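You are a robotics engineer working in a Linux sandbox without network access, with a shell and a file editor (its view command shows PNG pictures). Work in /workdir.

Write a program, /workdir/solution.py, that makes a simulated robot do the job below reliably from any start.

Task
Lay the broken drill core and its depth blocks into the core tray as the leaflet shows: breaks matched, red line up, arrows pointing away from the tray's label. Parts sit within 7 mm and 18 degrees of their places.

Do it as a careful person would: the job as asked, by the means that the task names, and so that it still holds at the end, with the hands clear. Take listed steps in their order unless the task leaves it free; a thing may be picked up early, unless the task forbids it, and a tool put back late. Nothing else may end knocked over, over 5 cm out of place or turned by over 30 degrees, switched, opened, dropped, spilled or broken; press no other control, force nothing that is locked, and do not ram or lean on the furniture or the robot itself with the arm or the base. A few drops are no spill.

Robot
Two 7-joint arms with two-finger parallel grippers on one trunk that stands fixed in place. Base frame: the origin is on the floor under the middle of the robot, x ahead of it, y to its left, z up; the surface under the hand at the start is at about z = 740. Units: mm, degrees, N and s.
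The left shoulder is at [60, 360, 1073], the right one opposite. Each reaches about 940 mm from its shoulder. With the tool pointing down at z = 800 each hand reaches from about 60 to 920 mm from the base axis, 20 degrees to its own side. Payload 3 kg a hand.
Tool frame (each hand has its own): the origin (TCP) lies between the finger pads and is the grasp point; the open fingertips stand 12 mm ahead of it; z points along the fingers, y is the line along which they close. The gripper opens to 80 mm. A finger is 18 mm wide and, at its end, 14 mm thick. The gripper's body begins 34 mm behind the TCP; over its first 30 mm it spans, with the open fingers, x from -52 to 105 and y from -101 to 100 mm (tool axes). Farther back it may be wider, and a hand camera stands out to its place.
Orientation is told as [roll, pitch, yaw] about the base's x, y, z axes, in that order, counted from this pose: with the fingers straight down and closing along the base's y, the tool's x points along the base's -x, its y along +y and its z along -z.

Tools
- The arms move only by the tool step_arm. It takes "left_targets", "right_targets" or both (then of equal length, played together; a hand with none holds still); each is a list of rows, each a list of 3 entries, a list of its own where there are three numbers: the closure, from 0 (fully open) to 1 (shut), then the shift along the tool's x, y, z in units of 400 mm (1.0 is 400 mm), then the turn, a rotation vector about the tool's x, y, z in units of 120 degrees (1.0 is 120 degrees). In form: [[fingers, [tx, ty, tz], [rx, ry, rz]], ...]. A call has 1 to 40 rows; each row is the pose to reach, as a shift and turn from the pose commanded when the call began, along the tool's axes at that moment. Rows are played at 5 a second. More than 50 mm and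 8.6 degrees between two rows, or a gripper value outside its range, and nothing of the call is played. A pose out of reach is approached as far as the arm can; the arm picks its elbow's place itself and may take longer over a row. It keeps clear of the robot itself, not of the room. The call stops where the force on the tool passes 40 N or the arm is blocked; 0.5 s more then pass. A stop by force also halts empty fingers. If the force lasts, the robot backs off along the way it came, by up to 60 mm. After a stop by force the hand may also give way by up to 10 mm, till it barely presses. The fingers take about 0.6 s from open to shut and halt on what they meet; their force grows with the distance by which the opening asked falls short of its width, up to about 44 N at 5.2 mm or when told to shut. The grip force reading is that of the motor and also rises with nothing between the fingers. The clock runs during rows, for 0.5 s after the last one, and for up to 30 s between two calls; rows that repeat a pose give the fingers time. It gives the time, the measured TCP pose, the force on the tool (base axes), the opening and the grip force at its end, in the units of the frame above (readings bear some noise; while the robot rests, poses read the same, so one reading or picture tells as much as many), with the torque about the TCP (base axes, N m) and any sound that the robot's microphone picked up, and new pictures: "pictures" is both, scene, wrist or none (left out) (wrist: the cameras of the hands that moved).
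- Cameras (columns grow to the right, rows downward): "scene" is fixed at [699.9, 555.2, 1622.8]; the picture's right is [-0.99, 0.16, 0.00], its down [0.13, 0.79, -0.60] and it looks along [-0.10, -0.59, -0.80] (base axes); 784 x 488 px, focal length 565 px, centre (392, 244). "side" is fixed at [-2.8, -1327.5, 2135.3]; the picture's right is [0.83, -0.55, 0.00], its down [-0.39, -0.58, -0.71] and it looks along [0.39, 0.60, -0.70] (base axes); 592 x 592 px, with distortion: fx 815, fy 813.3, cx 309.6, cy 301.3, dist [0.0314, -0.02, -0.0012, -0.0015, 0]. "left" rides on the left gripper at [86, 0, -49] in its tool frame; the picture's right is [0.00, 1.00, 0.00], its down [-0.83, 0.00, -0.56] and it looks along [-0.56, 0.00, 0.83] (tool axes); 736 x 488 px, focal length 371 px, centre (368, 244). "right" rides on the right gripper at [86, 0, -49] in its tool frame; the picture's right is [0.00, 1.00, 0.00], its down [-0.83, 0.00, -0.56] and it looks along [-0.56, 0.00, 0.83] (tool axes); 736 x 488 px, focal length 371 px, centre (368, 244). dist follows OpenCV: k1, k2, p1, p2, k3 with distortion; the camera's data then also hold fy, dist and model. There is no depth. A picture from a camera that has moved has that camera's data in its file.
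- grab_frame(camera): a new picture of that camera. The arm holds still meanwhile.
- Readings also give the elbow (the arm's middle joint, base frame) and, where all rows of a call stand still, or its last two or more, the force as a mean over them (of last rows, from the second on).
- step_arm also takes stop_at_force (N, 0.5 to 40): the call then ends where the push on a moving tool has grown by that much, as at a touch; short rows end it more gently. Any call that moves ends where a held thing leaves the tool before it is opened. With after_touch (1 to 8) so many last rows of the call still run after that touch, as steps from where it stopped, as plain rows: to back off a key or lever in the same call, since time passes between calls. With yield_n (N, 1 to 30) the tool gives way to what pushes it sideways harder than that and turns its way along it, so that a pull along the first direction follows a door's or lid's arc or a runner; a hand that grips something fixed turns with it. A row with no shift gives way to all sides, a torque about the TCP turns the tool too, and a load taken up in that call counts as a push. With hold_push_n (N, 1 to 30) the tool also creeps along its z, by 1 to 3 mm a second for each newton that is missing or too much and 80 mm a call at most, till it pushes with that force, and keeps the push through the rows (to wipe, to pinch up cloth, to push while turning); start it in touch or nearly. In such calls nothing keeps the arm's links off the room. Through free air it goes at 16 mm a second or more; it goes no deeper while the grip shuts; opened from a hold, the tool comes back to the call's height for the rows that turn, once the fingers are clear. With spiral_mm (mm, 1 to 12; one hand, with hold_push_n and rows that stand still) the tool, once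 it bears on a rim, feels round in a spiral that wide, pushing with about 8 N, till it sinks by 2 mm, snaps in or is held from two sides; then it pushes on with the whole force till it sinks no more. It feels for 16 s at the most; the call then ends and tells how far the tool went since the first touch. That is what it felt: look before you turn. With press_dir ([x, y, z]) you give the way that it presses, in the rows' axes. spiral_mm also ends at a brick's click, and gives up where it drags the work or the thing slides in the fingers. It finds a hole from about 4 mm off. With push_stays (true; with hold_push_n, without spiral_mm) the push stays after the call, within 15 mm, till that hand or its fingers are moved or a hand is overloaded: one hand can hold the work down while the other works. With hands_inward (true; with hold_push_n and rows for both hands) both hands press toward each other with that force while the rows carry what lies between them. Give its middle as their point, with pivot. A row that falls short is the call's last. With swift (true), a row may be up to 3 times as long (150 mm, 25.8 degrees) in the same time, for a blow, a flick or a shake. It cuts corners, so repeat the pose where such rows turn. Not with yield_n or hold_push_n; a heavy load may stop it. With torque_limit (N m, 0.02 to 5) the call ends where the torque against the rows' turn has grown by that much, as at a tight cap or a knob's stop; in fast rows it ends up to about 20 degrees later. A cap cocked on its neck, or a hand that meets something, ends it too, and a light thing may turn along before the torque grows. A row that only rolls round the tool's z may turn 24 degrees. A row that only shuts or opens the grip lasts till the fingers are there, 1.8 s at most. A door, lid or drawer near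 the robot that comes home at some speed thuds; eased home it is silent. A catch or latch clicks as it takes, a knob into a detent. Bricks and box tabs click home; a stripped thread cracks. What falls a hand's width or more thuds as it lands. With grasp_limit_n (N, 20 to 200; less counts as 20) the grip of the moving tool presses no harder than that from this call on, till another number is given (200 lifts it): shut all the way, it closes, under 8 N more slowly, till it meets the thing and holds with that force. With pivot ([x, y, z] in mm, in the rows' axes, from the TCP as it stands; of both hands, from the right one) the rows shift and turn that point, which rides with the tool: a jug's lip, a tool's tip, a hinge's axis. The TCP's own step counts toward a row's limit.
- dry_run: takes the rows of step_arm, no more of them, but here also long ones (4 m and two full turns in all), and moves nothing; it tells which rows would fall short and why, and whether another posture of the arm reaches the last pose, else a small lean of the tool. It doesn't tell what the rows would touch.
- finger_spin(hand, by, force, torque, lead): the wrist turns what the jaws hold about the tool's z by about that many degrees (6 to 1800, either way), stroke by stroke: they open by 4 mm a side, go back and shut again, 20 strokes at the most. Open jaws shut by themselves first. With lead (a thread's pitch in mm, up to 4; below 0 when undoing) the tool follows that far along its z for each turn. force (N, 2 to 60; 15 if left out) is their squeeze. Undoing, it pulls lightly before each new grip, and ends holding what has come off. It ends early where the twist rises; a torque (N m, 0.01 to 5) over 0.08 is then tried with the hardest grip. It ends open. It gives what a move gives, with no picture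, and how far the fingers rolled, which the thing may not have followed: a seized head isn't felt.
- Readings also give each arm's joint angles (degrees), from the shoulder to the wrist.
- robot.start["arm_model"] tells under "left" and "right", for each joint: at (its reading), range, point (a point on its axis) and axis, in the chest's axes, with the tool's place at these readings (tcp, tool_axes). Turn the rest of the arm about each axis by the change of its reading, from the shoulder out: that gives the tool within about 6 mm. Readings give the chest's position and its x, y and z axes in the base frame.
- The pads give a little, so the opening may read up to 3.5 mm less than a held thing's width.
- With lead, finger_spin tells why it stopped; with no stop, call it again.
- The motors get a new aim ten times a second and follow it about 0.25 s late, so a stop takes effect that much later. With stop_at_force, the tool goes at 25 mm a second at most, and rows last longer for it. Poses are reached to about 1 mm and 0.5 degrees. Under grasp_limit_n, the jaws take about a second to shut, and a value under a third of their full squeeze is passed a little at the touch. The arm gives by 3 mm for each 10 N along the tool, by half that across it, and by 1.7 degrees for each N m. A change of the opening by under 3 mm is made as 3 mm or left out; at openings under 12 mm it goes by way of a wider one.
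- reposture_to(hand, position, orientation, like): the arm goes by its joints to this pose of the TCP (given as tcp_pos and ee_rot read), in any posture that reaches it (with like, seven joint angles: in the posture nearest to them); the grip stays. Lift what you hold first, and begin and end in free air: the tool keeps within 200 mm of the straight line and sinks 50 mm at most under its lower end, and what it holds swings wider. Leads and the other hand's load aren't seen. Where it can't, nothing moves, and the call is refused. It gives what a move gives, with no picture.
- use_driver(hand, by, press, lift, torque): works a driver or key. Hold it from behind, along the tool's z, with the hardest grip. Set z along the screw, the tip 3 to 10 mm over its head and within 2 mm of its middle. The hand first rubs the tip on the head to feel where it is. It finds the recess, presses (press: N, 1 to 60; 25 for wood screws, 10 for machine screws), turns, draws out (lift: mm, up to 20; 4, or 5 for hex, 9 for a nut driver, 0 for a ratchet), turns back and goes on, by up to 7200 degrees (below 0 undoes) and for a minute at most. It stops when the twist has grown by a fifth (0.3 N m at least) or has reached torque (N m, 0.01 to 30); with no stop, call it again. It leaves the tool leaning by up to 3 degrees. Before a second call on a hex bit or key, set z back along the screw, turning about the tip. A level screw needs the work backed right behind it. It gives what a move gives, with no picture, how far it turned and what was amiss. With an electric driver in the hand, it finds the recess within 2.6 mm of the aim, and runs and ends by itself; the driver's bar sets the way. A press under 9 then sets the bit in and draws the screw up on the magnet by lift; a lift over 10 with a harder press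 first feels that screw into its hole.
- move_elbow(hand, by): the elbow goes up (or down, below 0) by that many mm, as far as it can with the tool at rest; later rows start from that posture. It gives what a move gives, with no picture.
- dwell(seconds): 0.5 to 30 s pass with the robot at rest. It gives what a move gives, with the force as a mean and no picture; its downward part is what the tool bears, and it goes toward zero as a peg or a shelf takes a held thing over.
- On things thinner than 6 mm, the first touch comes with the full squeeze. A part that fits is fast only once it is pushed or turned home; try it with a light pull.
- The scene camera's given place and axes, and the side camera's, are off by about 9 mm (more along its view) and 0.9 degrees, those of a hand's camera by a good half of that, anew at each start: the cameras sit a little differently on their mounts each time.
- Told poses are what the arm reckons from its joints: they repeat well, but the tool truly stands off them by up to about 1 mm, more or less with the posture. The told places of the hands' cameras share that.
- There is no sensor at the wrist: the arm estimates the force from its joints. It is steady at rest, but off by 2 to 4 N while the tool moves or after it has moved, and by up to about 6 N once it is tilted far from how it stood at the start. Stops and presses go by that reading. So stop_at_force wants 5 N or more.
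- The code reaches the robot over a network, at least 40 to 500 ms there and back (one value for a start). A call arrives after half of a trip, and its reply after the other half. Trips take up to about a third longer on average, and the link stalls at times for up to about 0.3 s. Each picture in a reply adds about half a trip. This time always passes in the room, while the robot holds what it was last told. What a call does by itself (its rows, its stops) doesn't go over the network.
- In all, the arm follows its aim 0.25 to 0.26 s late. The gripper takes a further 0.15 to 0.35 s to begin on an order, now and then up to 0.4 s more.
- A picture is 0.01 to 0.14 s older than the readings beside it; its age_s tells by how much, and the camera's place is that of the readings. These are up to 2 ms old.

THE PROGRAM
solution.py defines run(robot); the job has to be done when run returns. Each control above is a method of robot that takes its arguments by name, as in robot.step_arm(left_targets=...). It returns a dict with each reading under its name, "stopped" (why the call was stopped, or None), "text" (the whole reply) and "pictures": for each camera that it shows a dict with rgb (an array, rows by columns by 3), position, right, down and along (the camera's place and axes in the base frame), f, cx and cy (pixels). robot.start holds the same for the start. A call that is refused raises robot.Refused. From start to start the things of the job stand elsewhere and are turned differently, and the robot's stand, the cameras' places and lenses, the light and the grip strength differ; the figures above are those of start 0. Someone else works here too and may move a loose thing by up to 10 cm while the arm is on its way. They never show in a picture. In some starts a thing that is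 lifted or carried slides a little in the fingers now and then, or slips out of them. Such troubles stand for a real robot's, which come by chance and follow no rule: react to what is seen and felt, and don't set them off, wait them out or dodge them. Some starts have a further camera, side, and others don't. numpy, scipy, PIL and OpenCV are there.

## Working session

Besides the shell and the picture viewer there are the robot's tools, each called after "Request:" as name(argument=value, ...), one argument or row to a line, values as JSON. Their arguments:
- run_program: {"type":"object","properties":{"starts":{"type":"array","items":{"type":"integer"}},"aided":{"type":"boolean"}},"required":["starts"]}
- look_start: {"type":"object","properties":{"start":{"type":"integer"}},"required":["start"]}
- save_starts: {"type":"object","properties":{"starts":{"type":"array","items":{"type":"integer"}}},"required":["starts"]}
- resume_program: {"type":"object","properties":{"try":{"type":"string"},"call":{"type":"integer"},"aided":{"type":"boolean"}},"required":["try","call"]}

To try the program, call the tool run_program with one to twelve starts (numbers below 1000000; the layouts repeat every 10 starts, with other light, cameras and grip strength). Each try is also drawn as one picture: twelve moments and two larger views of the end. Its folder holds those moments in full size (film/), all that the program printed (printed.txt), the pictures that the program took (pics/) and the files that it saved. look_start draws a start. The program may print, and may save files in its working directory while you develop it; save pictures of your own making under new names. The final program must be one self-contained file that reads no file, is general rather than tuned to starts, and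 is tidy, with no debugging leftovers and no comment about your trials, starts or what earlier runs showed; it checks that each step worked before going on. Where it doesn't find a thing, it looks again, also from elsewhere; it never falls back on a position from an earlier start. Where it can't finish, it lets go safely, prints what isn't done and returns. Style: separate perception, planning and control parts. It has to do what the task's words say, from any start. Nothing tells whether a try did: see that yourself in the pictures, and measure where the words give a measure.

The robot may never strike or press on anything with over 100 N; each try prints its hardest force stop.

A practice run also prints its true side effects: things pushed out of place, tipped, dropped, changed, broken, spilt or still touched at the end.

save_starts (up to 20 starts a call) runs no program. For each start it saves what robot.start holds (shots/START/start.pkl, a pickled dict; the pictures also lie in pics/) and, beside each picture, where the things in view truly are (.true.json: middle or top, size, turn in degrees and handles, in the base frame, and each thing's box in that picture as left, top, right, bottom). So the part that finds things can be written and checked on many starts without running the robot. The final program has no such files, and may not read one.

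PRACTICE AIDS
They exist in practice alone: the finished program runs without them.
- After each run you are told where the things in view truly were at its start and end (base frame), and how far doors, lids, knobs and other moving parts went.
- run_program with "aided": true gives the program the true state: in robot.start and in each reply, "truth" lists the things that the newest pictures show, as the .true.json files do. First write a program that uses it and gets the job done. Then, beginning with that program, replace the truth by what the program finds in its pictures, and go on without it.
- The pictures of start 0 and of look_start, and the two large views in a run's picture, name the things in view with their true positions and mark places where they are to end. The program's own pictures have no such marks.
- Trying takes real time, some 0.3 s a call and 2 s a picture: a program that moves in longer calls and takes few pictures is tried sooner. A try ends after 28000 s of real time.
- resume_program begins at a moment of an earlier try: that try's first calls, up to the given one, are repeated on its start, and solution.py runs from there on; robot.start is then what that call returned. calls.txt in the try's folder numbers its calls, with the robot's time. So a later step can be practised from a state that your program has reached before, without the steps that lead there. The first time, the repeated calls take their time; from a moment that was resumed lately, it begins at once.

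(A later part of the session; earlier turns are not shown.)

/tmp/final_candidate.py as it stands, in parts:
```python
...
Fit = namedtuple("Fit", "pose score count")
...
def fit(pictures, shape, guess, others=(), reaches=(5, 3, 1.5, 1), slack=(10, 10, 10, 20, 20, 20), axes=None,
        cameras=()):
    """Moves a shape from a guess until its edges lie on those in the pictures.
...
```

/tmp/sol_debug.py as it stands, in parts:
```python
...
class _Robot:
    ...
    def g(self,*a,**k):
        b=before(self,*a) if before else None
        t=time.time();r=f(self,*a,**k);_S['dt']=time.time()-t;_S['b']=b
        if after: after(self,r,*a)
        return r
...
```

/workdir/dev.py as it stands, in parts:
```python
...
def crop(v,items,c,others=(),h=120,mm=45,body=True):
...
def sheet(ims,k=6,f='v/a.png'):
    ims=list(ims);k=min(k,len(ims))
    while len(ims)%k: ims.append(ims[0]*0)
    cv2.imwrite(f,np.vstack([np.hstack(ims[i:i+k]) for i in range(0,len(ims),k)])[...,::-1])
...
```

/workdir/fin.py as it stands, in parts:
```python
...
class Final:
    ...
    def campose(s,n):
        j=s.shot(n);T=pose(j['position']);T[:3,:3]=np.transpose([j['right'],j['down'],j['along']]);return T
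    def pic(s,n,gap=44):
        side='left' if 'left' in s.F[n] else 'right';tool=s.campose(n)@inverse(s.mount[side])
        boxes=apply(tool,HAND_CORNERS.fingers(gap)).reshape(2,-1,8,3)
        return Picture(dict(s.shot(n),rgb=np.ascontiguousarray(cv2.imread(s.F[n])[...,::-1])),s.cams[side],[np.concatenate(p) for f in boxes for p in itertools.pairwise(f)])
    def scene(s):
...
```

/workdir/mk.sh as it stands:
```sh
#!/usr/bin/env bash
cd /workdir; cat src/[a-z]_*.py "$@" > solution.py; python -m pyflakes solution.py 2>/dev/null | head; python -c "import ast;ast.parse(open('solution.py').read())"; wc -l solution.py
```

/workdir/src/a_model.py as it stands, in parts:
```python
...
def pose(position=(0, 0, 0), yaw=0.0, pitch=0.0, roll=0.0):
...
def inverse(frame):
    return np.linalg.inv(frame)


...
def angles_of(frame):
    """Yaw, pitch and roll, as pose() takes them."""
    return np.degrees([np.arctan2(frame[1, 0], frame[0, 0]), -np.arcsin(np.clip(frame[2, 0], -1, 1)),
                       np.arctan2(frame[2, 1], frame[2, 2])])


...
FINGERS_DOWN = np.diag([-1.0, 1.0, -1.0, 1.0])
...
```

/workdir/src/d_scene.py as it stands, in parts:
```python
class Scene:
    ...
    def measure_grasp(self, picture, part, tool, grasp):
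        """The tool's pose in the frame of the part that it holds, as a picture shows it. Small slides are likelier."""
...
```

```bash
cd /workdir && cat > t101.py <<'EOF'
from fin import *
R=Final('055_start105');S=R.scene();p=S.parts[-1];ims=[]
for n in (353,358,363,368):
    tool=R.campose(n)@inverse(R.mount['right']);g=pose(6*Z)@FINGERS_DOWN;pic=R.pic(n,35.5);out=[]
    for x,z,pitch in sorted(itertools.product((0, -10, 10), range(-8, 25, 4), (0, -15, 15)), key=norm):
        f=fit([pic],p.shape,tool@pose((x,0,z),0,pitch)@inverse(g),slack=(4,.4,4,1,8,1),axes=tool);s=g@inverse(tool)@f.pose
        out.append((f.score,f.count,*s[[0,2],3],angles_of(s)[1],f.pose))
    out.sort(key=lambda o:-o[0]);print(n);print(np.array([o[:5] for o in out[:7]]))
    ims+= [crop(pic,[(p.shape,out[0][-1])],tool[:3,3],body=False),crop(pic,[(p.shape,tool@inverse(S.measure_grasp(pic,p,tool,g)))],tool[:3,3],body=False)]
sheet(ims,4)
EOF
python t101.py
```

```text
353
[[  0.73  22.     1.99   3.48 -31.07]
 [  0.67  21.     0.52   5.46 -28.85]
 [  0.58  27.    12.83  -3.09 -24.12]
 [  0.46  23.     2.96   0.96 -21.38]
 [  0.44  29.    13.09  -8.03 -12.44]
 [  0.43  52.    10.97 -18.75  13.21]
 [  0.43  13.    10.36   4.28   0.29]]
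358
[[  0.66  21.     0.26   5.04 -32.92]
 [  0.61  24.    10.78  -2.12 -29.15]
 [  0.52  23.     0.32   1.68 -41.27]
 [  0.5   26.    13.16  -2.43 -24.08]
 [  0.49  23.     3.51   1.57 -21.26]
 [  0.43  43.    -7.46  -6.3   16.41]
 [  0.43  49.    -1.81 -13.02  18.5 ]]
363
[[  0.68  21.     3.05   5.25 -27.76]
 [  0.67  23.     9.47   0.9  -25.23]
 [  0.66  21.     1.04   5.98 -30.43]
 [  0.64  24.    11.68  -0.57 -24.4 ]
 [  0.59  26.    13.61  -1.87 -23.57]
 [  0.45  28.    10.39  -8.69  -1.97]
 [  0.44  51.     7.38 -18.67  20.14]]
368
[[  0.59  26.    13.87  -1.53 -23.55]
 [  0.57  24.     9.64   0.63 -27.41]
 [  0.53  21.     3.98   7.   -21.17]
 [  0.52  21.     2.5    7.92 -21.87]
 [  0.51  20.    -5.84   9.64 -26.53]
 [  0.48  29.    14.65  -6.15 -25.06]
 [  0.42  23.     4.27   2.17 -24.91]]
```

View /workdir/v/a.png

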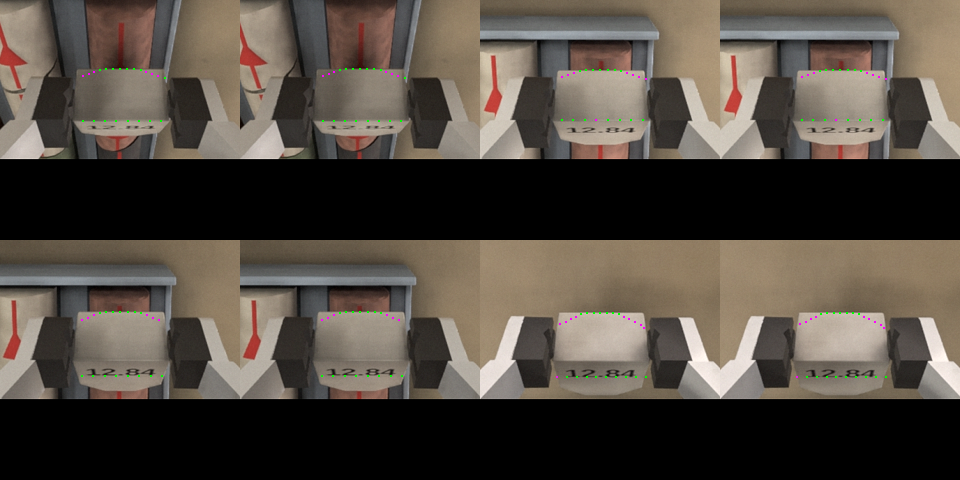

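```bash
cd /workdir && cat > t101.py <<'EOF'
from fin import *
def old(picture,part,tool,grasp):
    slack=(4,.4,4,6 if isinstance(part.shape,Core) else 1,8,1);best=Fit(tool@inverse(grasp),.35,0)
    for z,x,pitch in [(0,0,0),*itertools.product((4,13,22),(0,-10,10),(0,-15,15))]:
        best=max(best,fit([picture],part.shape,tool@pose((x,0,z),0,pitch)@inverse(grasp),slack=slack,axes=tool),key=score_of)
        if best.score>.7: break
    return best
R=Final('055_start105');S=R.scene();p=S.parts[-1];ims=[]
for n in (353,358,363,368):
    tool=R.campose(n)@inverse(R.mount['right']);g=pose(6*Z)@FINGERS_DOWN;pic=R.pic(n,35.5);out=[]
    f=old(pic,p,tool,g);s=g@inverse(tool)@f.pose;print(n,'old',f.score,f.count,s[:3,3],angles_of(s), 'tool',tool[:3,3],angles_of(tool@FINGERS_DOWN))
    ims.append(crop(pic,[(p.shape,f.pose)],tool[:3,3],body=False))
    for x,z,pitch in itertools.product((0, -5, 5), range(0, 31, 2), (0, -8, 8)):
        f=fit([pic],p.shape,tool@pose((x,0,z),0,pitch)@inverse(g),slack=(4,.4,4,1,8,1),axes=tool);s=g@inverse(tool)@f.pose
        out.append((f.score,f.count,*s[[0,2],3],angles_of(s)[1],f.pose))
    out.sort(key=lambda o:-o[0]*o[1]);print(np.array([o[:5] for o in out[:5]]))
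    ims.append(crop(pic,[(p.shape,out[0][-1])],tool[:3,3],body=False))
sheet(ims,4)
EOF
python t101.py
```

```text
353 old 0.5833623873758722 27 [12.83 -0.01 -3.09] [  0.19 -24.12  -0.24] tool [ 657.25 -401.9   824.93] [90.01 -0.52  0.05]
[[  0.44  45.    -8.91  -8.5   16.15]
 [  0.43  45.    -8.91  -8.49  16.09]
 [  0.42  46.    -1.63 -12.31  14.89]
 [  0.41  47.     3.54 -14.94  14.1 ]
 [  0.4   47.     4.84 -15.56  13.87]]
358 old 0.5032768705117111 26 [13.16 -0.01 -2.43] [ -0.02 -24.08   0.03] tool [ 657.72 -409.68  833.48] [89.92 23.83  0.08]
[[  0.44  43.    -7.56  -6.39  14.36]
 [  0.43  43.    -7.92  -6.74   8.88]
 [  0.42  43.    -7.68  -6.11  16.1 ]
 [  0.42  43.    -7.48  -6.52  13.57]
 [  0.39  46.     6.18 -12.91  13.67]]
363 old 0.5907820252615289 26 [13.61  0.01 -1.87] [  0.26 -23.57  -0.33] tool [ 656.79 -409.35  835.77] [89.87 28.03  0.16]
[[  0.42  51.     5.36 -17.09  18.35]
 [  0.4   51.     5.91 -17.42  18.48]
 [  0.48  41.    -4.58  -6.88   3.64]
 [  0.45  43.    -8.79  -5.03   5.14]
 [  0.47  40.    -4.    -6.57   9.81]]
368 old 0.5923489147850973 26 [13.87  0.   -1.53] [  0.25 -23.55  -0.33] tool [ 544.03 -179.49  801.54] [ 0.04 29.29  0.32]
[[  0.36  50.     4.15 -16.61  19.21]
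 [  0.36  50.     5.04 -17.14  19.34]
 [  0.36  49.     3.84 -15.97  17.48]
 [  0.38  43.     7.65 -11.23  -3.31]
 [  0.38  42.     3.87  -8.69   9.23]]
```

View /workdir/v/a.png

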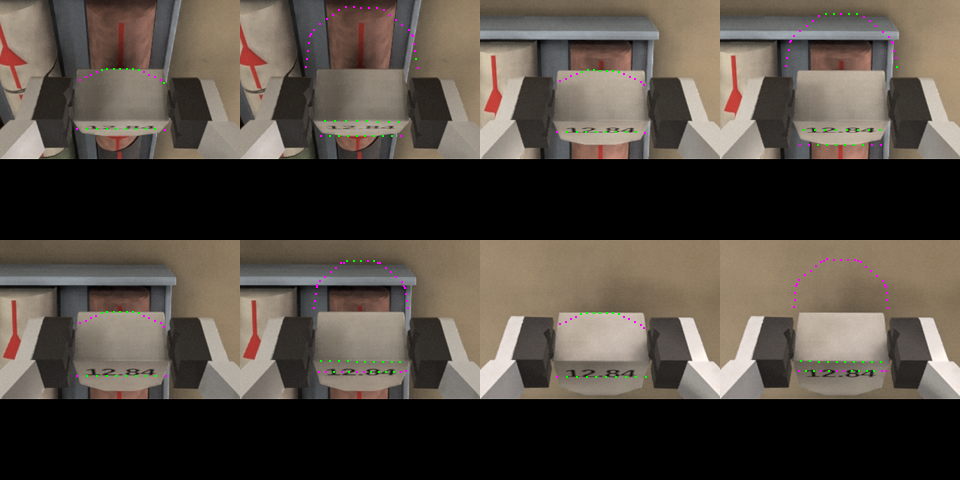

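```bash
cd /workdir && ./mk.sh && cp solution.py final_v4.py && cp -r src src_bak13 && awk 'length>120' solution.py; diff final_v3.py final_v4.py
```

```text
2083 solution.py
1151c1151
<         """The tool's pose in the frame of the part that it holds, as the picture shows it."""
---
>         """The tool's pose in the frame of the part that it holds, as a picture shows it. Small slides are likelier."""
1154c1154
<         for z, x, pitch in [(0, 0, 0), *itertools.product((4, 13, 22), (0, -10, 10), (0, -15, 15))]:
---
>         for x, z, pitch in sorted(itertools.product((0, -10, 10), range(-8, 25, 4), (0, -15, 15)), key=norm):
1156,1157c1156,1160
<             best = max(best, fit([picture], part.shape, guess, slack=slack, axes=tool), key=score_of)
<             if best.score > 0.7:
---
>             found = fit([picture], part.shape, guess, slack=slack, axes=tool)
>             slide = grasp @ inverse(tool) @ found.pose
>             oddness = np.hypot(norm(slide[:3, 3]), norm(turn_of(slide)) / 2)
>             best = max(best, found._replace(score=found.score - oddness / 100), key=score_of)
>             if best.score > self.BEYOND_DOUBT:
```

Request:
run_program(
  starts=[126,127,128,129,130,131],
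)

```text
start 126: the program ran to its end; ended at 811 s after 333 calls; force stops 0; side effects: none; picture: runs/066_start126/film.png
truly, at the start (base frame, mm): yellow depth block middle [586.0, -280.0, 760.0], turned -35.0 degrees; short laterite piece middle [893.0, -456.0, 758.0], turned 47.0 degrees; long laterite piece middle [642.0, 342.0, 758.0], turned -17.0 degrees; short sandstone piece middle [568.0, -101.0, 758.0], turned -13.0 degrees; long sandstone piece middle [700.0, -519.0, 766.0], turned -90.0 degrees; green depth block middle [589.0, -8.0, 760.0], turned -93.0 degrees; long marl piece middle [544.0, 90.0, 758.0], turned 98.0 degrees; short marl piece middle [768.0, -539.0, 766.0], turned -90.0 degrees; long limestone piece middle [549.0, -422.0, 758.0], turned 168.0 degrees; short limestone piece middle [543.0, 222.0, 758.0], turned 178.0 degrees; red depth block middle [529.0, -261.0, 760.0], turned 28.0 degrees; short basalt piece middle [700.0, -397.0, 766.0], turned -90.0 degrees; long basalt piece middle [700.0, 106.0, 766.0], turned -90.0 degrees; short granite piece middle [802.0, 342.0, 758.0], turned -107.0 degrees; long granite piece middle [612.0, -605.0, 758.0], turned 164.0 degrees; white depth block middle [541.0, -173.0, 760.0], turned 146.0 degrees
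truly, at the end (base frame, mm): yellow depth block middle [773.0, -17.0, 765.0], turned -90.0 degrees; short laterite piece middle [774.0, -61.0, 763.0], turned -90.0 degrees; long laterite piece middle [774.0, -128.0, 763.0], turned -90.0 degrees; short sandstone piece middle [773.0, -199.0, 763.0], turned -90.0 degrees; long sandstone piece middle [774.0, -264.0, 763.0], turned -90.0 degrees; green depth block middle [716.0, -17.0, 765.0], turned 90.0 degrees; long marl piece middle [715.0, -75.0, 763.0], turned -90.0 degrees; short marl piece middle [715.0, -141.0, 763.0], turned -90.0 degrees; long limestone piece middle [715.0, -212.0, 763.0], turned -90.0 degrees; short limestone piece middle [715.0, -280.0, 763.0], turned -90.0 degrees; red depth block middle [657.0, -16.0, 765.0], turned -90.0 degrees; short basalt piece middle [656.0, -57.0, 763.0], turned -90.0 degrees; long basalt piece middle [657.0, -122.0, 763.0], turned -90.0 degrees; short granite piece middle [656.0, -182.0, 763.0], turned -90.0 degrees; long granite piece middle [657.0, -249.0, 763.0], turned -90.0 degrees; white depth block middle [658.0, -302.0, 765.0], turned -89.0 degrees
Done: all parts are seen within 1.3 mm and 3.1 degrees of their places.

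start 127: the program ran to its end; ended at 664 s after 305 calls; force stops 0; side effects: none; picture: runs/066_start127/film.png
truly, at the start (base frame, mm): yellow depth block middle [552.0, -144.0, 760.0], turned 154.0 degrees; short laterite piece middle [549.0, -389.0, 758.0], turned -39.0 degrees; long laterite piece middle [548.0, 293.0, 758.0], turned -125.0 degrees; short sandstone piece middle [537.0, 156.0, 758.0], turned -127.0 degrees; long sandstone piece middle [548.0, -487.0, 758.0], turned -52.0 degrees; green depth block middle [540.0, -54.0, 760.0], turned -92.0 degrees; long marl piece middle [632.0, 221.0, 766.0], turned -90.0 degrees; short marl piece middle [877.0, -532.0, 758.0], turned -83.0 degrees; long limestone piece middle [632.0, -526.0, 766.0], turned 90.0 degrees; short limestone piece middle [858.0, 323.0, 758.0], turned 88.0 degrees; red depth block middle [564.0, 39.0, 760.0], turned 5.0 degrees; short basalt piece middle [700.0, -397.0, 766.0], turned -90.0 degrees; long basalt piece middle [700.0, 106.0, 766.0], turned -90.0 degrees; short granite piece middle [768.0, 240.0, 766.0], turned 90.0 degrees; long granite piece middle [768.0, -406.0, 766.0], turned -90.0 degrees; white depth block middle [548.0, -266.0, 760.0], turned 92.0 degrees
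truly, at the end (base frame, mm): yellow depth block middle [773.0, -17.0, 765.0], turned 90.0 degrees; short laterite piece middle [773.0, -59.0, 763.0], turned -90.0 degrees; long laterite piece middle [773.0, -128.0, 763.0], turned -90.0 degrees; short sandstone piece middle [773.0, -200.0, 763.0], turned -90.0 degrees; long sandstone piece middle [773.0, -265.0, 763.0], turned -90.0 degrees; green depth block middle [715.0, -16.0, 765.0], turned -90.0 degrees; long marl piece middle [715.0, -75.0, 763.0], turned -90.0 degrees; short marl piece middle [714.0, -142.0, 763.0], turned -90.0 degrees; long limestone piece middle [716.0, -213.0, 763.0], turned -90.0 degrees; short limestone piece middle [715.0, -279.0, 763.0], turned -89.0 degrees; red depth block middle [658.0, -16.0, 765.0], turned -90.0 degrees; short basalt piece middle [656.0, -57.0, 763.0], turned -90.0 degrees; long basalt piece middle [657.0, -122.0, 763.0], turned -90.0 degrees; short granite piece middle [657.0, -184.0, 763.0], turned -90.0 degrees; long granite piece middle [657.0, -249.0, 763.0], turned -90.0 degrees; white depth block middle [657.0, -302.0, 765.0], turned 90.0 degrees
Done: all parts are seen within 1.9 mm and 2.4 degrees of their places.

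start 128: the program ran to its end; ended at 661 s after 299 calls; force stops 0; side effects: none; picture: runs/066_start128/film.png
truly, at the start (base frame, mm): yellow depth block middle [592.0, -19.0, 760.0], turned -16.0 degrees; short laterite piece middle [560.0, -237.0, 758.0], turned 165.0 degrees; long laterite piece middle [782.0, 230.0, 766.0], turned -87.0 degrees; short sandstone piece middle [562.0, 103.0, 758.0], turned 60.0 degrees; long sandstone piece middle [700.0, -419.0, 766.0], turned -90.0 degrees; green depth block middle [577.0, -87.0, 760.0], turned -150.0 degrees; long marl piece middle [872.0, 279.0, 758.0], turned -92.0 degrees; short marl piece middle [846.0, -437.0, 758.0], turned 88.0 degrees; long limestone piece middle [632.0, -426.0, 766.0], turned 90.0 degrees; short limestone piece middle [541.0, 237.0, 758.0], turned 17.0 degrees; red depth block middle [551.0, -142.0, 760.0], turned -77.0 degrees; short basalt piece middle [551.0, -416.0, 758.0], turned 65.0 degrees; long basalt piece middle [715.0, 221.0, 766.0], turned -87.0 degrees; short granite piece middle [775.0, 359.0, 766.0], turned 93.0 degrees; long granite piece middle [769.0, -280.0, 766.0], turned 90.0 degrees; white depth block middle [542.0, -314.0, 760.0], turned 55.0 degrees
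truly, at the end (base frame, mm): yellow depth block middle [773.0, 83.0, 765.0], turned 90.0 degrees; short laterite piece middle [773.0, 40.0, 763.0], turned -89.0 degrees; long laterite piece middle [774.0, -28.0, 763.0], turned -90.0 degrees; short sandstone piece middle [773.0, -99.0, 763.0], turned -90.0 degrees; long sandstone piece middle [773.0, -163.0, 763.0], turned -90.0 degrees; green depth block middle [715.0, 84.0, 765.0], turned 90.0 degrees; long marl piece middle [715.0, 24.0, 763.0], turned -90.0 degrees; short marl piece middle [715.0, -40.0, 763.0], turned -90.0 degrees; long limestone piece middle [715.0, -112.0, 763.0], turned -90.0 degrees; short limestone piece middle [715.0, -179.0, 763.0], turned -90.0 degrees; red depth block middle [658.0, 84.0, 765.0], turned -90.0 degrees; short basalt piece middle [657.0, 43.0, 763.0], turned -90.0 degrees; long basalt piece middle [657.0, -21.0, 763.0], turned -90.0 degrees; short granite piece middle [657.0, -83.0, 763.0], turned -90.0 degrees; long granite piece middle [657.0, -150.0, 763.0], turned -90.0 degrees; white depth block middle [657.0, -201.0, 765.0], turned 90.0 degrees
Done: all parts are seen within 1.5 mm and 3.1 degrees of their places.

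start 129: the program ran to its end; ended at 914 s after 414 calls; force stops 1, the hardest at 42 N; side effects: none; picture: runs/066_start129/film.png
truly, at the start (base frame, mm): yellow depth block middle [543.0, -304.0, 760.0], turned -26.0 degrees; short laterite piece middle [632.0, -300.0, 766.0], turned -90.0 degrees; long laterite piece middle [557.0, 163.0, 758.0], turned -108.0 degrees; short sandstone piece middle [632.0, 195.0, 766.0], turned 90.0 degrees; long sandstone piece middle [700.0, -419.0, 766.0], turned -90.0 degrees; green depth block middle [553.0, 55.0, 760.0], turned -25.0 degrees; long marl piece middle [687.0, 446.0, 758.0], turned 108.0 degrees; short marl piece middle [951.0, -344.0, 758.0], turned -109.0 degrees; long limestone piece middle [547.0, -460.0, 758.0], turned -123.0 degrees; short limestone piece middle [545.0, 309.0, 758.0], turned -86.0 degrees; red depth block middle [569.0, -207.0, 760.0], turned 47.0 degrees; short basalt piece middle [547.0, -118.0, 758.0], turned -107.0 degrees; long basalt piece middle [921.0, 272.0, 758.0], turned -88.0 degrees; short granite piece middle [850.0, 193.0, 758.0], turned 178.0 degrees; long granite piece middle [768.0, -305.0, 766.0], turned -90.0 degrees; white depth block middle [561.0, -16.0, 760.0], turned -38.0 degrees
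truly, at the end (base frame, mm): yellow depth block middle [773.0, 83.0, 765.0], turned 90.0 degrees; short laterite piece middle [773.0, 40.0, 763.0], turned -90.0 degrees; long laterite piece middle [774.0, -28.0, 763.0], turned -90.0 degrees; short sandstone piece middle [773.0, -99.0, 763.0], turned -90.0 degrees; long sandstone piece middle [773.0, -163.0, 763.0], turned -90.0 degrees; green depth block middle [714.0, 84.0, 765.0], turned 91.0 degrees; long marl piece middle [714.0, 24.0, 763.0], turned -90.0 degrees; short marl piece middle [715.0, -41.0, 763.0], turned -90.0 degrees; long limestone piece middle [715.0, -112.0, 763.0], turned -90.0 degrees; short limestone piece middle [716.0, -178.0, 763.0], turned -90.0 degrees; red depth block middle [657.0, 83.0, 765.0], turned 90.0 degrees; short basalt piece middle [656.0, 42.0, 763.0], turned -90.0 degrees; long basalt piece middle [657.0, -22.0, 763.0], turned -90.0 degrees; short granite piece middle [658.0, -83.0, 763.0], turned -90.0 degrees; long granite piece middle [657.0, -149.0, 763.0], turned -90.0 degrees; white depth block middle [657.0, -202.0, 765.0], turned 90.0 degrees
The short marl piece slipped out of the hand.
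Done: all parts are seen within 1.6 mm and 3.0 degrees of their places.

start 130: the program ran to its end; ended at 792 s after 324 calls; force stops 0; side effects: none; picture: runs/066_start130/film.png
truly, at the start (base frame, mm): yellow depth block middle [546.0, -277.0, 760.0], turned -91.0 degrees; short laterite piece middle [527.0, -506.0, 758.0], turned -99.0 degrees; long laterite piece middle [551.0, 123.0, 758.0], turned -102.0 degrees; short sandstone piece middle [874.0, 223.0, 758.0], turned 43.0 degrees; long sandstone piece middle [707.0, -614.0, 766.0], turned -91.0 degrees; green depth block middle [561.0, -435.0, 760.0], turned -51.0 degrees; long marl piece middle [632.0, 121.0, 766.0], turned -90.0 degrees; short marl piece middle [906.0, -617.0, 758.0], turned -39.0 degrees; long limestone piece middle [639.0, -619.0, 766.0], turned 89.0 degrees; short limestone piece middle [648.0, 250.0, 758.0], turned 63.0 degrees; red depth block middle [553.0, -97.0, 760.0], turned 167.0 degrees; short basalt piece middle [708.0, -491.0, 766.0], turned -91.0 degrees; long basalt piece middle [700.0, 6.0, 766.0], turned -90.0 degrees; short granite piece middle [897.0, 88.0, 758.0], turned 178.0 degrees; long granite piece middle [567.0, -618.0, 758.0], turned -57.0 degrees; white depth block middle [564.0, -161.0, 760.0], turned 83.0 degrees
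truly, at the end (base frame, mm): yellow depth block middle [774.0, -117.0, 765.0], turned 90.0 degrees; short laterite piece middle [773.0, -161.0, 763.0], turned -90.0 degrees; long laterite piece middle [774.0, -229.0, 763.0], turned -90.0 degrees; short sandstone piece middle [773.0, -299.0, 763.0], turned -90.0 degrees; long sandstone piece middle [774.0, -364.0, 763.0], turned -90.0 degrees; green depth block middle [715.0, -118.0, 765.0], turned 91.0 degrees; long marl piece middle [715.0, -175.0, 763.0], turned -90.0 degrees; short marl piece middle [715.0, -241.0, 763.0], turned -90.0 degrees; long limestone piece middle [715.0, -312.0, 763.0], turned -90.0 degrees; short limestone piece middle [716.0, -380.0, 763.0], turned -90.0 degrees; red depth block middle [658.0, -116.0, 765.0], turned -90.0 degrees; short basalt piece middle [657.0, -158.0, 763.0], turned -90.0 degrees; long basalt piece middle [657.0, -221.0, 763.0], turned -90.0 degrees; short granite piece middle [656.0, -282.0, 763.0], turned -90.0 degrees; long granite piece middle [656.0, -350.0, 763.0], turned -90.0 degrees; white depth block middle [658.0, -403.0, 765.0], turned 90.0 degrees
Done: all parts are seen within 2.1 mm and 3.2 degrees of their places.

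start 131: the program ran to its end; ended at 975 s after 442 calls; force stops 0; side effects: none; picture: runs/066_start131/film.png
truly, at the start (base frame, mm): yellow depth block middle [581.0, -92.0, 760.0], turned -27.0 degrees; short laterite piece middle [682.0, -300.0, 766.0], turned -90.0 degrees; long laterite piece middle [905.0, 194.0, 758.0], turned 165.0 degrees; short sandstone piece middle [919.0, 297.0, 758.0], turned 98.0 degrees; long sandstone piece middle [588.0, -395.0, 758.0], turned 87.0 degrees; green depth block middle [600.0, 8.0, 760.0], turned -39.0 degrees; long marl piece middle [692.0, 319.0, 766.0], turned -90.0 degrees; short marl piece middle [818.0, -439.0, 766.0], turned -90.0 degrees; long limestone piece middle [618.0, -528.0, 758.0], turned -16.0 degrees; short limestone piece middle [604.0, 266.0, 758.0], turned -61.0 degrees; red depth block middle [593.0, -254.0, 760.0], turned 81.0 degrees; short basalt piece middle [926.0, -366.0, 758.0], turned 81.0 degrees; long basalt piece middle [760.0, 204.0, 766.0], turned -90.0 degrees; short granite piece middle [689.0, 435.0, 758.0], turned -160.0 degrees; long granite piece middle [818.0, -305.0, 766.0], turned -90.0 degrees; white depth block middle [601.0, 103.0, 760.0], turned -24.0 degrees
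truly, at the end (base frame, mm): yellow depth block middle [823.0, 83.0, 765.0], turned 91.0 degrees; short laterite piece middle [823.0, 40.0, 763.0], turned -89.0 degrees; long laterite piece middle [822.0, -29.0, 763.0], turned -90.0 degrees; short sandstone piece middle [823.0, -100.0, 763.0], turned -90.0 degrees; long sandstone piece middle [823.0, -163.0, 763.0], turned -90.0 degrees; green depth block middle [764.0, 83.0, 765.0], turned -90.0 degrees; long marl piece middle [765.0, 25.0, 763.0], turned -90.0 degrees; short marl piece middle [765.0, -40.0, 763.0], turned -90.0 degrees; long limestone piece middle [765.0, -112.0, 763.0], turned -90.0 degrees; short limestone piece middle [765.0, -179.0, 763.0], turned -90.0 degrees; red depth block middle [707.0, 82.0, 765.0], turned 89.0 degrees; short basalt piece middle [707.0, 42.0, 763.0], turned -91.0 degrees; long basalt piece middle [707.0, -22.0, 763.0], turned -90.0 degrees; short granite piece middle [706.0, -82.0, 763.0], turned -90.0 degrees; long granite piece middle [707.0, -150.0, 763.0], turned -90.0 degrees; white depth block middle [707.0, -201.0, 765.0], turned 90.0 degrees
The short granite piece slipped out of the hand.
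The short granite piece slipped out of the hand.
Done: all parts are seen within 1.8 mm and 3.8 degrees of their places.
```

Request:
run_program(
  starts=[132,133,134,135,136,137],
)

```text
start 132: the program ran to its end; ended at 725 s after 348 calls; force stops 0; side effects: none; picture: runs/067_start132/film.png
truly, at the start (base frame, mm): yellow depth block middle [583.0, -144.0, 760.0], turned -170.0 degrees; short laterite piece middle [654.0, -594.0, 758.0], turned -168.0 degrees; long laterite piece middle [554.0, 113.0, 758.0], turned -68.0 degrees; short sandstone piece middle [850.0, 179.0, 758.0], turned -175.0 degrees; long sandstone piece middle [700.0, -470.0, 766.0], turned -90.0 degrees; green depth block middle [535.0, -2.0, 760.0], turned 164.0 degrees; long marl piece middle [550.0, 235.0, 758.0], turned -13.0 degrees; short marl piece middle [550.0, -336.0, 758.0], turned -122.0 degrees; long limestone piece middle [551.0, -436.0, 758.0], turned -174.0 degrees; short limestone piece middle [848.0, 369.0, 758.0], turned -54.0 degrees; red depth block middle [541.0, -203.0, 760.0], turned 148.0 degrees; short basalt piece middle [700.0, -347.0, 766.0], turned -90.0 degrees; long basalt piece middle [700.0, 156.0, 766.0], turned -90.0 degrees; short granite piece middle [768.0, 290.0, 766.0], turned 90.0 degrees; long granite piece middle [547.0, -532.0, 758.0], turned -175.0 degrees; white depth block middle [586.0, -84.0, 760.0], turned -100.0 degrees
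truly, at the end (base frame, mm): yellow depth block middle [774.0, 32.0, 765.0], turned -90.0 degrees; short laterite piece middle [773.0, -11.0, 763.0], turned -90.0 degrees; long laterite piece middle [774.0, -79.0, 763.0], turned -90.0 degrees; short sandstone piece middle [772.0, -149.0, 763.0], turned -90.0 degrees; long sandstone piece middle [774.0, -214.0, 763.0], turned -90.0 degrees; green depth block middle [716.0, 34.0, 765.0], turned -90.0 degrees; long marl piece middle [716.0, -25.0, 763.0], turned -90.0 degrees; short marl piece middle [715.0, -90.0, 763.0], turned -90.0 degrees; long limestone piece middle [715.0, -162.0, 763.0], turned -90.0 degrees; short limestone piece middle [715.0, -230.0, 763.0], turned -90.0 degrees; red depth block middle [657.0, 34.0, 765.0], turned -90.0 degrees; short basalt piece middle [657.0, -8.0, 763.0], turned -90.0 degrees; long basalt piece middle [657.0, -73.0, 763.0], turned -90.0 degrees; short granite piece middle [657.0, -133.0, 763.0], turned -90.0 degrees; long granite piece middle [656.0, -200.0, 763.0], turned -90.0 degrees; white depth block middle [656.0, -251.0, 765.0], turned 90.0 degrees
Done: all parts are seen within 1.6 mm and 3.2 degrees of their places.

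start 133: the program ran to its end; ended at 701 s after 312 calls; force stops 0; side effects: none; picture: runs/067_start133/film.png
truly, at the start (base frame, mm): yellow depth block middle [588.0, -174.0, 760.0], turned 167.0 degrees; short laterite piece middle [905.0, -544.0, 758.0], turned -172.0 degrees; long laterite piece middle [749.0, 337.0, 758.0], turned 142.0 degrees; short sandstone piece middle [635.0, -16.0, 758.0], turned -107.0 degrees; long sandstone piece middle [750.0, -519.0, 766.0], turned -90.0 degrees; green depth block middle [607.0, 122.0, 760.0], turned 31.0 degrees; long marl piece middle [682.0, 221.0, 766.0], turned -90.0 degrees; short marl piece middle [818.0, -539.0, 766.0], turned -90.0 degrees; long limestone piece middle [666.0, -654.0, 758.0], turned -28.0 degrees; short limestone piece middle [601.0, 245.0, 758.0], turned 179.0 degrees; red depth block middle [622.0, -286.0, 760.0], turned 164.0 degrees; short basalt piece middle [750.0, -397.0, 766.0], turned -90.0 degrees; long basalt piece middle [750.0, 106.0, 766.0], turned -90.0 degrees; short granite piece middle [915.0, 209.0, 758.0], turned -78.0 degrees; long granite piece middle [607.0, -423.0, 758.0], turned 71.0 degrees; white depth block middle [593.0, -100.0, 760.0], turned 134.0 degrees
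truly, at the end (base frame, mm): yellow depth block middle [824.0, -18.0, 765.0], turned -91.0 degrees; short laterite piece middle [823.0, -61.0, 763.0], turned -90.0 degrees; long laterite piece middle [823.0, -128.0, 763.0], turned -90.0 degrees; short sandstone piece middle [823.0, -198.0, 763.0], turned -90.0 degrees; long sandstone piece middle [823.0, -264.0, 763.0], turned -90.0 degrees; green depth block middle [765.0, -18.0, 765.0], turned 90.0 degrees; long marl piece middle [766.0, -75.0, 763.0], turned -90.0 degrees; short marl piece middle [765.0, -142.0, 763.0], turned -90.0 degrees; long limestone piece middle [765.0, -214.0, 763.0], turned -90.0 degrees; short limestone piece middle [765.0, -281.0, 763.0], turned -91.0 degrees; red depth block middle [707.0, -19.0, 765.0], turned -90.0 degrees; short basalt piece middle [707.0, -58.0, 763.0], turned -90.0 degrees; long basalt piece middle [707.0, -122.0, 763.0], turned -90.0 degrees; short granite piece middle [707.0, -182.0, 763.0], turned -90.0 degrees; long granite piece middle [707.0, -251.0, 763.0], turned -90.0 degrees; white depth block middle [707.0, -301.0, 765.0], turned -90.0 degrees
Done: all parts are seen within 2.2 mm and 4.4 degrees of their places.

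start 134: the program ran to its end; ended at 854 s after 387 calls; force stops 0; side effects: none; picture: runs/067_start134/film.png
truly, at the start (base frame, mm): yellow depth block middle [581.0, -176.0, 760.0], turned -174.0 degrees; short laterite piece middle [550.0, -373.0, 758.0], turned -57.0 degrees; long laterite piece middle [861.0, 276.0, 758.0], turned -123.0 degrees; short sandstone piece middle [648.0, 172.0, 766.0], turned 90.0 degrees; long sandstone piece middle [637.0, -600.0, 758.0], turned -27.0 degrees; green depth block middle [581.0, -10.0, 760.0], turned -46.0 degrees; long marl piece middle [648.0, 298.0, 766.0], turned -90.0 degrees; short marl piece middle [858.0, -456.0, 758.0], turned 82.0 degrees; long limestone piece middle [865.0, -376.0, 758.0], turned 2.0 degrees; short limestone piece middle [561.0, 143.0, 758.0], turned 155.0 degrees; red depth block middle [546.0, -73.0, 760.0], turned -156.0 degrees; short basalt piece middle [558.0, -460.0, 758.0], turned -90.0 degrees; long basalt piece middle [716.0, 183.0, 766.0], turned -90.0 degrees; short granite piece middle [784.0, 317.0, 766.0], turned 90.0 degrees; long granite piece middle [768.0, -355.0, 766.0], turned -90.0 degrees; white depth block middle [542.0, -230.0, 760.0], turned -86.0 degrees
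truly, at the end (base frame, mm): yellow depth block middle [774.0, 33.0, 765.0], turned -90.0 degrees; short laterite piece middle [773.0, -11.0, 763.0], turned -89.0 degrees; long laterite piece middle [773.0, -79.0, 763.0], turned -90.0 degrees; short sandstone piece middle [773.0, -149.0, 763.0], turned -90.0 degrees; long sandstone piece middle [773.0, -213.0, 763.0], turned -90.0 degrees; green depth block middle [715.0, 32.0, 765.0], turned 90.0 degrees; long marl piece middle [714.0, -26.0, 763.0], turned -90.0 degrees; short marl piece middle [715.0, -90.0, 763.0], turned -90.0 degrees; long limestone piece middle [715.0, -162.0, 763.0], turned -90.0 degrees; short limestone piece middle [715.0, -230.0, 763.0], turned -90.0 degrees; red depth block middle [657.0, 32.0, 765.0], turned 90.0 degrees; short basalt piece middle [657.0, -7.0, 763.0], turned -90.0 degrees; long basalt piece middle [657.0, -74.0, 763.0], turned -90.0 degrees; short granite piece middle [657.0, -134.0, 763.0], turned -90.0 degrees; long granite piece middle [656.0, -200.0, 763.0], turned -90.0 degrees; white depth block middle [656.0, -252.0, 765.0], turned -90.0 degrees
Done: all parts are seen within 2.4 mm and 2.1 degrees of their places.

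start 135: the program ran to its end; ended at 1130 s after 530 calls; force stops 0; side effects: cr block1 on the floor; picture: runs/067_start135/film.png
truly, at the start (base frame, mm): yellow depth block middle [565.0, -202.0, 760.0], turned -7.0 degrees; short laterite piece middle [581.0, -748.0, 758.0], turned -174.0 degrees; long laterite piece middle [895.0, 81.0, 758.0], turned 19.0 degrees; short sandstone piece middle [557.0, -74.0, 758.0], turned 178.0 degrees; long sandstone piece middle [700.0, -620.0, 766.0], turned -90.0 degrees; green depth block middle [570.0, -151.0, 760.0], turned 103.0 degrees; long marl piece middle [632.0, 121.0, 766.0], turned -90.0 degrees; short marl piece middle [891.0, -641.0, 758.0], turned 95.0 degrees; long limestone piece middle [632.0, -626.0, 766.0], turned 90.0 degrees; short limestone piece middle [900.0, 191.0, 758.0], turned 58.0 degrees; red depth block middle [561.0, -656.0, 760.0], turned -104.0 degrees; short basalt piece middle [700.0, -497.0, 766.0], turned -90.0 degrees; long basalt piece middle [570.0, 162.0, 758.0], turned 65.0 degrees; short granite piece middle [652.0, 250.0, 758.0], turned 33.0 degrees; long granite piece middle [555.0, -531.0, 758.0], turned 121.0 degrees; white depth block middle [559.0, 78.0, 760.0], turned -66.0 degrees
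truly, at the end (base frame, mm): yellow depth block middle [774.0, -118.0, 765.0], turned -90.0 degrees; short laterite piece middle [773.0, -161.0, 763.0], turned -90.0 degrees; long laterite piece middle [773.0, -228.0, 763.0], turned -90.0 degrees; short sandstone piece middle [772.0, -300.0, 763.0], turned -90.0 degrees; long sandstone piece middle [773.0, -363.0, 763.0], turned -90.0 degrees; green depth block middle [244.0, -107.0, 10.0], turned -126.0 degrees; long marl piece middle [716.0, -174.0, 763.0], turned -90.0 degrees; short marl piece middle [716.0, -239.0, 763.0], turned -90.0 degrees; long limestone piece middle [716.0, -312.0, 763.0], turned -90.0 degrees; short limestone piece middle [715.0, -380.0, 763.0], turned -90.0 degrees; red depth block middle [657.0, -118.0, 765.0], turned 90.0 degrees; short basalt piece middle [656.0, -158.0, 763.0], turned -90.0 degrees; long basalt piece middle [657.0, -222.0, 763.0], turned -90.0 degrees; short granite piece middle [656.0, -282.0, 763.0], turned -90.0 degrees; long granite piece middle [657.0, -350.0, 763.0], turned -90.0 degrees; white depth block middle [657.0, -402.0, 765.0], turned -89.0 degrees
The green depth block slipped out of the hand.
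The long limestone piece slipped out of the hand.
The long limestone piece slipped out of the hand.
Not done: the green depth block is not at its place in the tray.

start 136: the program ran to its end; ended at 853 s after 332 calls; force stops 0; side effects: none; picture: runs/067_start136/film.png
truly, at the start (base frame, mm): yellow depth block middle [586.0, -280.0, 760.0], turned -35.0 degrees; short laterite piece middle [893.0, -457.0, 758.0], turned 47.0 degrees; long laterite piece middle [643.0, 342.0, 758.0], turned -17.0 degrees; short sandstone piece middle [568.0, -102.0, 758.0], turned -13.0 degrees; long sandstone piece middle [700.0, -520.0, 766.0], turned -90.0 degrees; green depth block middle [589.0, -8.0, 760.0], turned -93.0 degrees; long marl piece middle [544.0, 90.0, 758.0], turned 98.0 degrees; short marl piece middle [768.0, -539.0, 766.0], turned -90.0 degrees; long limestone piece middle [548.0, -422.0, 758.0], turned 168.0 degrees; short limestone piece middle [543.0, 221.0, 758.0], turned 178.0 degrees; red depth block middle [528.0, -262.0, 760.0], turned 28.0 degrees; short basalt piece middle [700.0, -397.0, 766.0], turned -90.0 degrees; long basalt piece middle [700.0, 106.0, 766.0], turned -90.0 degrees; short granite piece middle [802.0, 342.0, 758.0], turned -107.0 degrees; long granite piece middle [612.0, -605.0, 758.0], turned 164.0 degrees; white depth block middle [541.0, -174.0, 760.0], turned 146.0 degrees
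truly, at the end (base frame, mm): yellow depth block middle [774.0, -17.0, 765.0], turned -90.0 degrees; short laterite piece middle [773.0, -59.0, 763.0], turned -89.0 degrees; long laterite piece middle [773.0, -129.0, 763.0], turned -90.0 degrees; short sandstone piece middle [773.0, -198.0, 763.0], turned -90.0 degrees; long sandstone piece middle [774.0, -264.0, 763.0], turned -90.0 degrees; green depth block middle [715.0, -17.0, 765.0], turned 91.0 degrees; long marl piece middle [714.0, -76.0, 763.0], turned -90.0 degrees; short marl piece middle [715.0, -141.0, 763.0], turned -90.0 degrees; long limestone piece middle [715.0, -212.0, 763.0], turned -90.0 degrees; short limestone piece middle [715.0, -280.0, 763.0], turned -91.0 degrees; red depth block middle [657.0, -17.0, 765.0], turned -90.0 degrees; short basalt piece middle [657.0, -57.0, 763.0], turned -90.0 degrees; long basalt piece middle [657.0, -122.0, 763.0], turned -90.0 degrees; short granite piece middle [657.0, -182.0, 763.0], turned -91.0 degrees; long granite piece middle [657.0, -250.0, 763.0], turned -90.0 degrees; white depth block middle [657.0, -304.0, 765.0], turned -90.0 degrees
Done: all parts are seen within 2.3 mm and 1.7 degrees of their places.

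start 137: the program ran to its end; ended at 806 s after 368 calls; force stops 0; side effects: none; picture: runs/067_start137/film.png
truly, at the start (base frame, mm): yellow depth block middle [552.0, -144.0, 760.0], turned 154.0 degrees; short laterite piece middle [549.0, -389.0, 758.0], turned -38.0 degrees; long laterite piece middle [548.0, 293.0, 758.0], turned -125.0 degrees; short sandstone piece middle [537.0, 156.0, 758.0], turned -127.0 degrees; long sandstone piece middle [548.0, -486.0, 758.0], turned -52.0 degrees; green depth block middle [541.0, -53.0, 760.0], turned -92.0 degrees; long marl piece middle [632.0, 221.0, 766.0], turned -90.0 degrees; short marl piece middle [877.0, -532.0, 758.0], turned -83.0 degrees; long limestone piece middle [632.0, -526.0, 766.0], turned 90.0 degrees; short limestone piece middle [858.0, 323.0, 758.0], turned 88.0 degrees; red depth block middle [564.0, 39.0, 760.0], turned 5.0 degrees; short basalt piece middle [700.0, -397.0, 766.0], turned -90.0 degrees; long basalt piece middle [700.0, 106.0, 766.0], turned -90.0 degrees; short granite piece middle [768.0, 240.0, 766.0], turned 90.0 degrees; long granite piece middle [768.0, -405.0, 766.0], turned -90.0 degrees; white depth block middle [548.0, -266.0, 760.0], turned 92.0 degrees
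truly, at the end (base frame, mm): yellow depth block middle [774.0, -17.0, 765.0], turned 90.0 degrees; short laterite piece middle [773.0, -60.0, 763.0], turned -90.0 degrees; long laterite piece middle [773.0, -129.0, 763.0], turned -89.0 degrees; short sandstone piece middle [772.0, -200.0, 763.0], turned -90.0 degrees; long sandstone piece middle [773.0, -264.0, 763.0], turned -90.0 degrees; green depth block middle [715.0, -17.0, 765.0], turned -90.0 degrees; long marl piece middle [715.0, -75.0, 763.0], turned -90.0 degrees; short marl piece middle [715.0, -143.0, 763.0], turned -90.0 degrees; long limestone piece middle [715.0, -213.0, 763.0], turned -90.0 degrees; short limestone piece middle [715.0, -279.0, 763.0], turned -90.0 degrees; red depth block middle [657.0, -16.0, 765.0], turned -90.0 degrees; short basalt piece middle [656.0, -58.0, 763.0], turned -90.0 degrees; long basalt piece middle [657.0, -122.0, 763.0], turned -90.0 degrees; short granite piece middle [657.0, -183.0, 763.0], turned -90.0 degrees; long granite piece middle [657.0, -250.0, 763.0], turned -90.0 degrees; white depth block middle [657.0, -302.0, 765.0], turned 90.0 degrees
The short marl piece slipped out of the hand.
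The long basalt piece slipped out of the hand.
Done: all parts are seen within 2.3 mm and 3.1 degrees of their places.
```

```bash
cd /workdir && cat ends.py; grep -n -i "force\|stop" runs/066_start129/calls.txt | head; head -5 runs/066_start129/calls.txt; cat th.py
```

```text
from fin import *
ims=[]
for name in sys.argv[1:]:
  for d in sorted(glob.glob(f'runs/{name}*')):
    F=Final(os.path.basename(d))
    pair=[cv2.resize(cv2.imread(F.F[n])[110:380,60:680],None,fx=.5,fy=.5,interpolation=cv2.INTER_AREA) for n in F.calls[-1:-3:-1]]
    im=np.hstack(pair);cv2.putText(im,d.split('start')[1],(5,18),0,.6,(0,255,255),2);ims.append(im)
if len(ims)%2: ims.append(ims[0]*0)
cv2.imwrite('v/a.png',np.vstack([np.hstack(ims[i:i+2]) for i in range(0,len(ims),2)]))
1 3.8 s step_arm
2 6.4 s step_arm
3 6.5 s grab_frame
4 7.8 s step_arm
5 7.9 s grab_frame
from fin import *
F=Final(sys.argv[1]);ns=[n for n in F.calls if int(sys.argv[2])<=n<=int(sys.argv[3])];k=int(sys.argv[4]);w=1240//k
ims=[]
for n in ns:
    im=cv2.resize(cv2.imread(F.F[n]),(w,w*2//3),interpolation=cv2.INTER_AREA);cv2.putText(im,'%d'%n,(2,10),0,.35,(0,255,255),1);ims.append(im)
while len(ims)%k: ims.append(ims[0]*0)
cv2.imwrite('v/a.png',np.vstack([np.hstack(ims[i:i+k]) for i in range(0,len(ims),k)]))
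```

```bash
cd /workdir && python - <<'EOF'
from fin import *
F=Final('067_start135');S=F.scene()
print(S.outline.reshape(-1,2))
def tool(n):
    side='left' if 'left' in F.F[n] else 'right';return side,F.campose(n)@inverse(F.mount[side])
for n in F.calls[23:70]:
    s,T=tool(n);print(n,s[0],T[:3,3].round(),angles_of(T@FINGERS_DOWN).round())
EOF
python th.py 067_start135 50 230 8
```

```text
[[ 1036.   296.]
 [ 1028.   304.]
 [  928.   308.]
 [  920.   308.]
 [  500.   304.]
 [  492.   296.]
 [  488.   188.]
 [  488.    48.]
 [  496.  -992.]
 [  504. -1000.]
 [  904. -1000.]
 [ 1028.  -932.]
 [ 1036.  -924.]]
62 r [ 563. -202.  838.] [85. -1.  0.]
68 r [ 771. -116.  843.] [ 0. -0.  0.]
72 r [ 772. -116.  843.] [-1. -1.  0.]
75 r [ 582. -735.  823.] [ 5.  0. -9.]
82 r [ 769. -158.  829.] [90. -0. -9.]
86 r [ 762. -158.  831.] [90. -1. -9.]
92 l [876.  95. 821.] [-152.   29.   19.]
98 l [ 539. -270.  799.] [-170.   28.   20.]
102 l [ 539. -251.  821.] [-169.   30.   21.]
108 r [ 551. -283.  825.] [1. 9. 9.]
113 r [ 770. -228.  830.] [-88.  10.   9.]
117 r [ 765. -228.  833.] [-89.  10.   8.]
119 r [557. -62. 823.] [ -2.  -0. -10.]
125 r [ 772. -299.  829.] [90. -0. -9.]
129 r [ 763. -300.  831.] [90. -1. -7.]
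132 r [ 696. -622.  832.] [-90.  -0.   4.]
138 r [ 774. -368.  829.] [-90.  -0.   4.]
142 r [ 768. -366.  830.] [-90.  -0.   5.]
145 r [ 569. -152.  828.] [102.  -0.  -0.]
151 r [ 592. -147.  834.] [101.  -0.   0.]
153 r [ 629. -145.  900.] [ 0. 15.  0.]
155 r [ 605. -150.  899.] [ 0. 15. -0.]
157 r [ 602. -108.  998.] [ 0. 15. -0.]
160 r [ 731. -259.  997.] [-0. 15.  0.]
163 r [ 601. -408.  996.] [ 0. 14. -0.]
168 l [603. 181. 996.] [ 0. 15.  0.]
170 l [775. 121. 993.] [-0.  0. -0.]
176 r [ 774. -608.  992.] [ 0. -0. -0.]
178 r [ 601. -698.  997.] [ 0. 15.  0.]
180 r [ 734. -352.  938.] [ 0. 15.  0.]
182 r [ 733. -164.  939.] [ 0. 15. -0.]
184 r [ 628. -144.  898.] [-0. 15. -0.]
186 r [ 606. -150.  899.] [ 0. 15. -0.]
188 r [ 600. -108.  998.] [ 0. 15.  0.]
190 r [ 731. -258.  997.] [ 0. 15.  0.]
192 r [ 601. -407.  998.] [ 0. 15.  0.]
197 l [602. 181. 995.] [-0. 15. -0.]
199 l [775. 122. 992.] [-0. -0. -0.]
203 r [ 774. -607.  993.] [ 0. -0. -0.]
205 r [ 600. -698.  997.] [ 0. 15.  0.]
209 r [631. 124. 831.] [90.  0.  1.]
214 r [ 714. -172.  826.] [90. -0.  0.]
218 r [ 713. -170.  828.] [90. -1. -1.]
220 r [ 882. -634.  818.] [125.  39.  -5.]
227 r [ 558. -106.  794.] [30. 40. -5.]
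231 r [ 555. -104.  820.] [30. 39. -5.]
233 r [ 539. -121.  824.] [35. 10.  0.]
```

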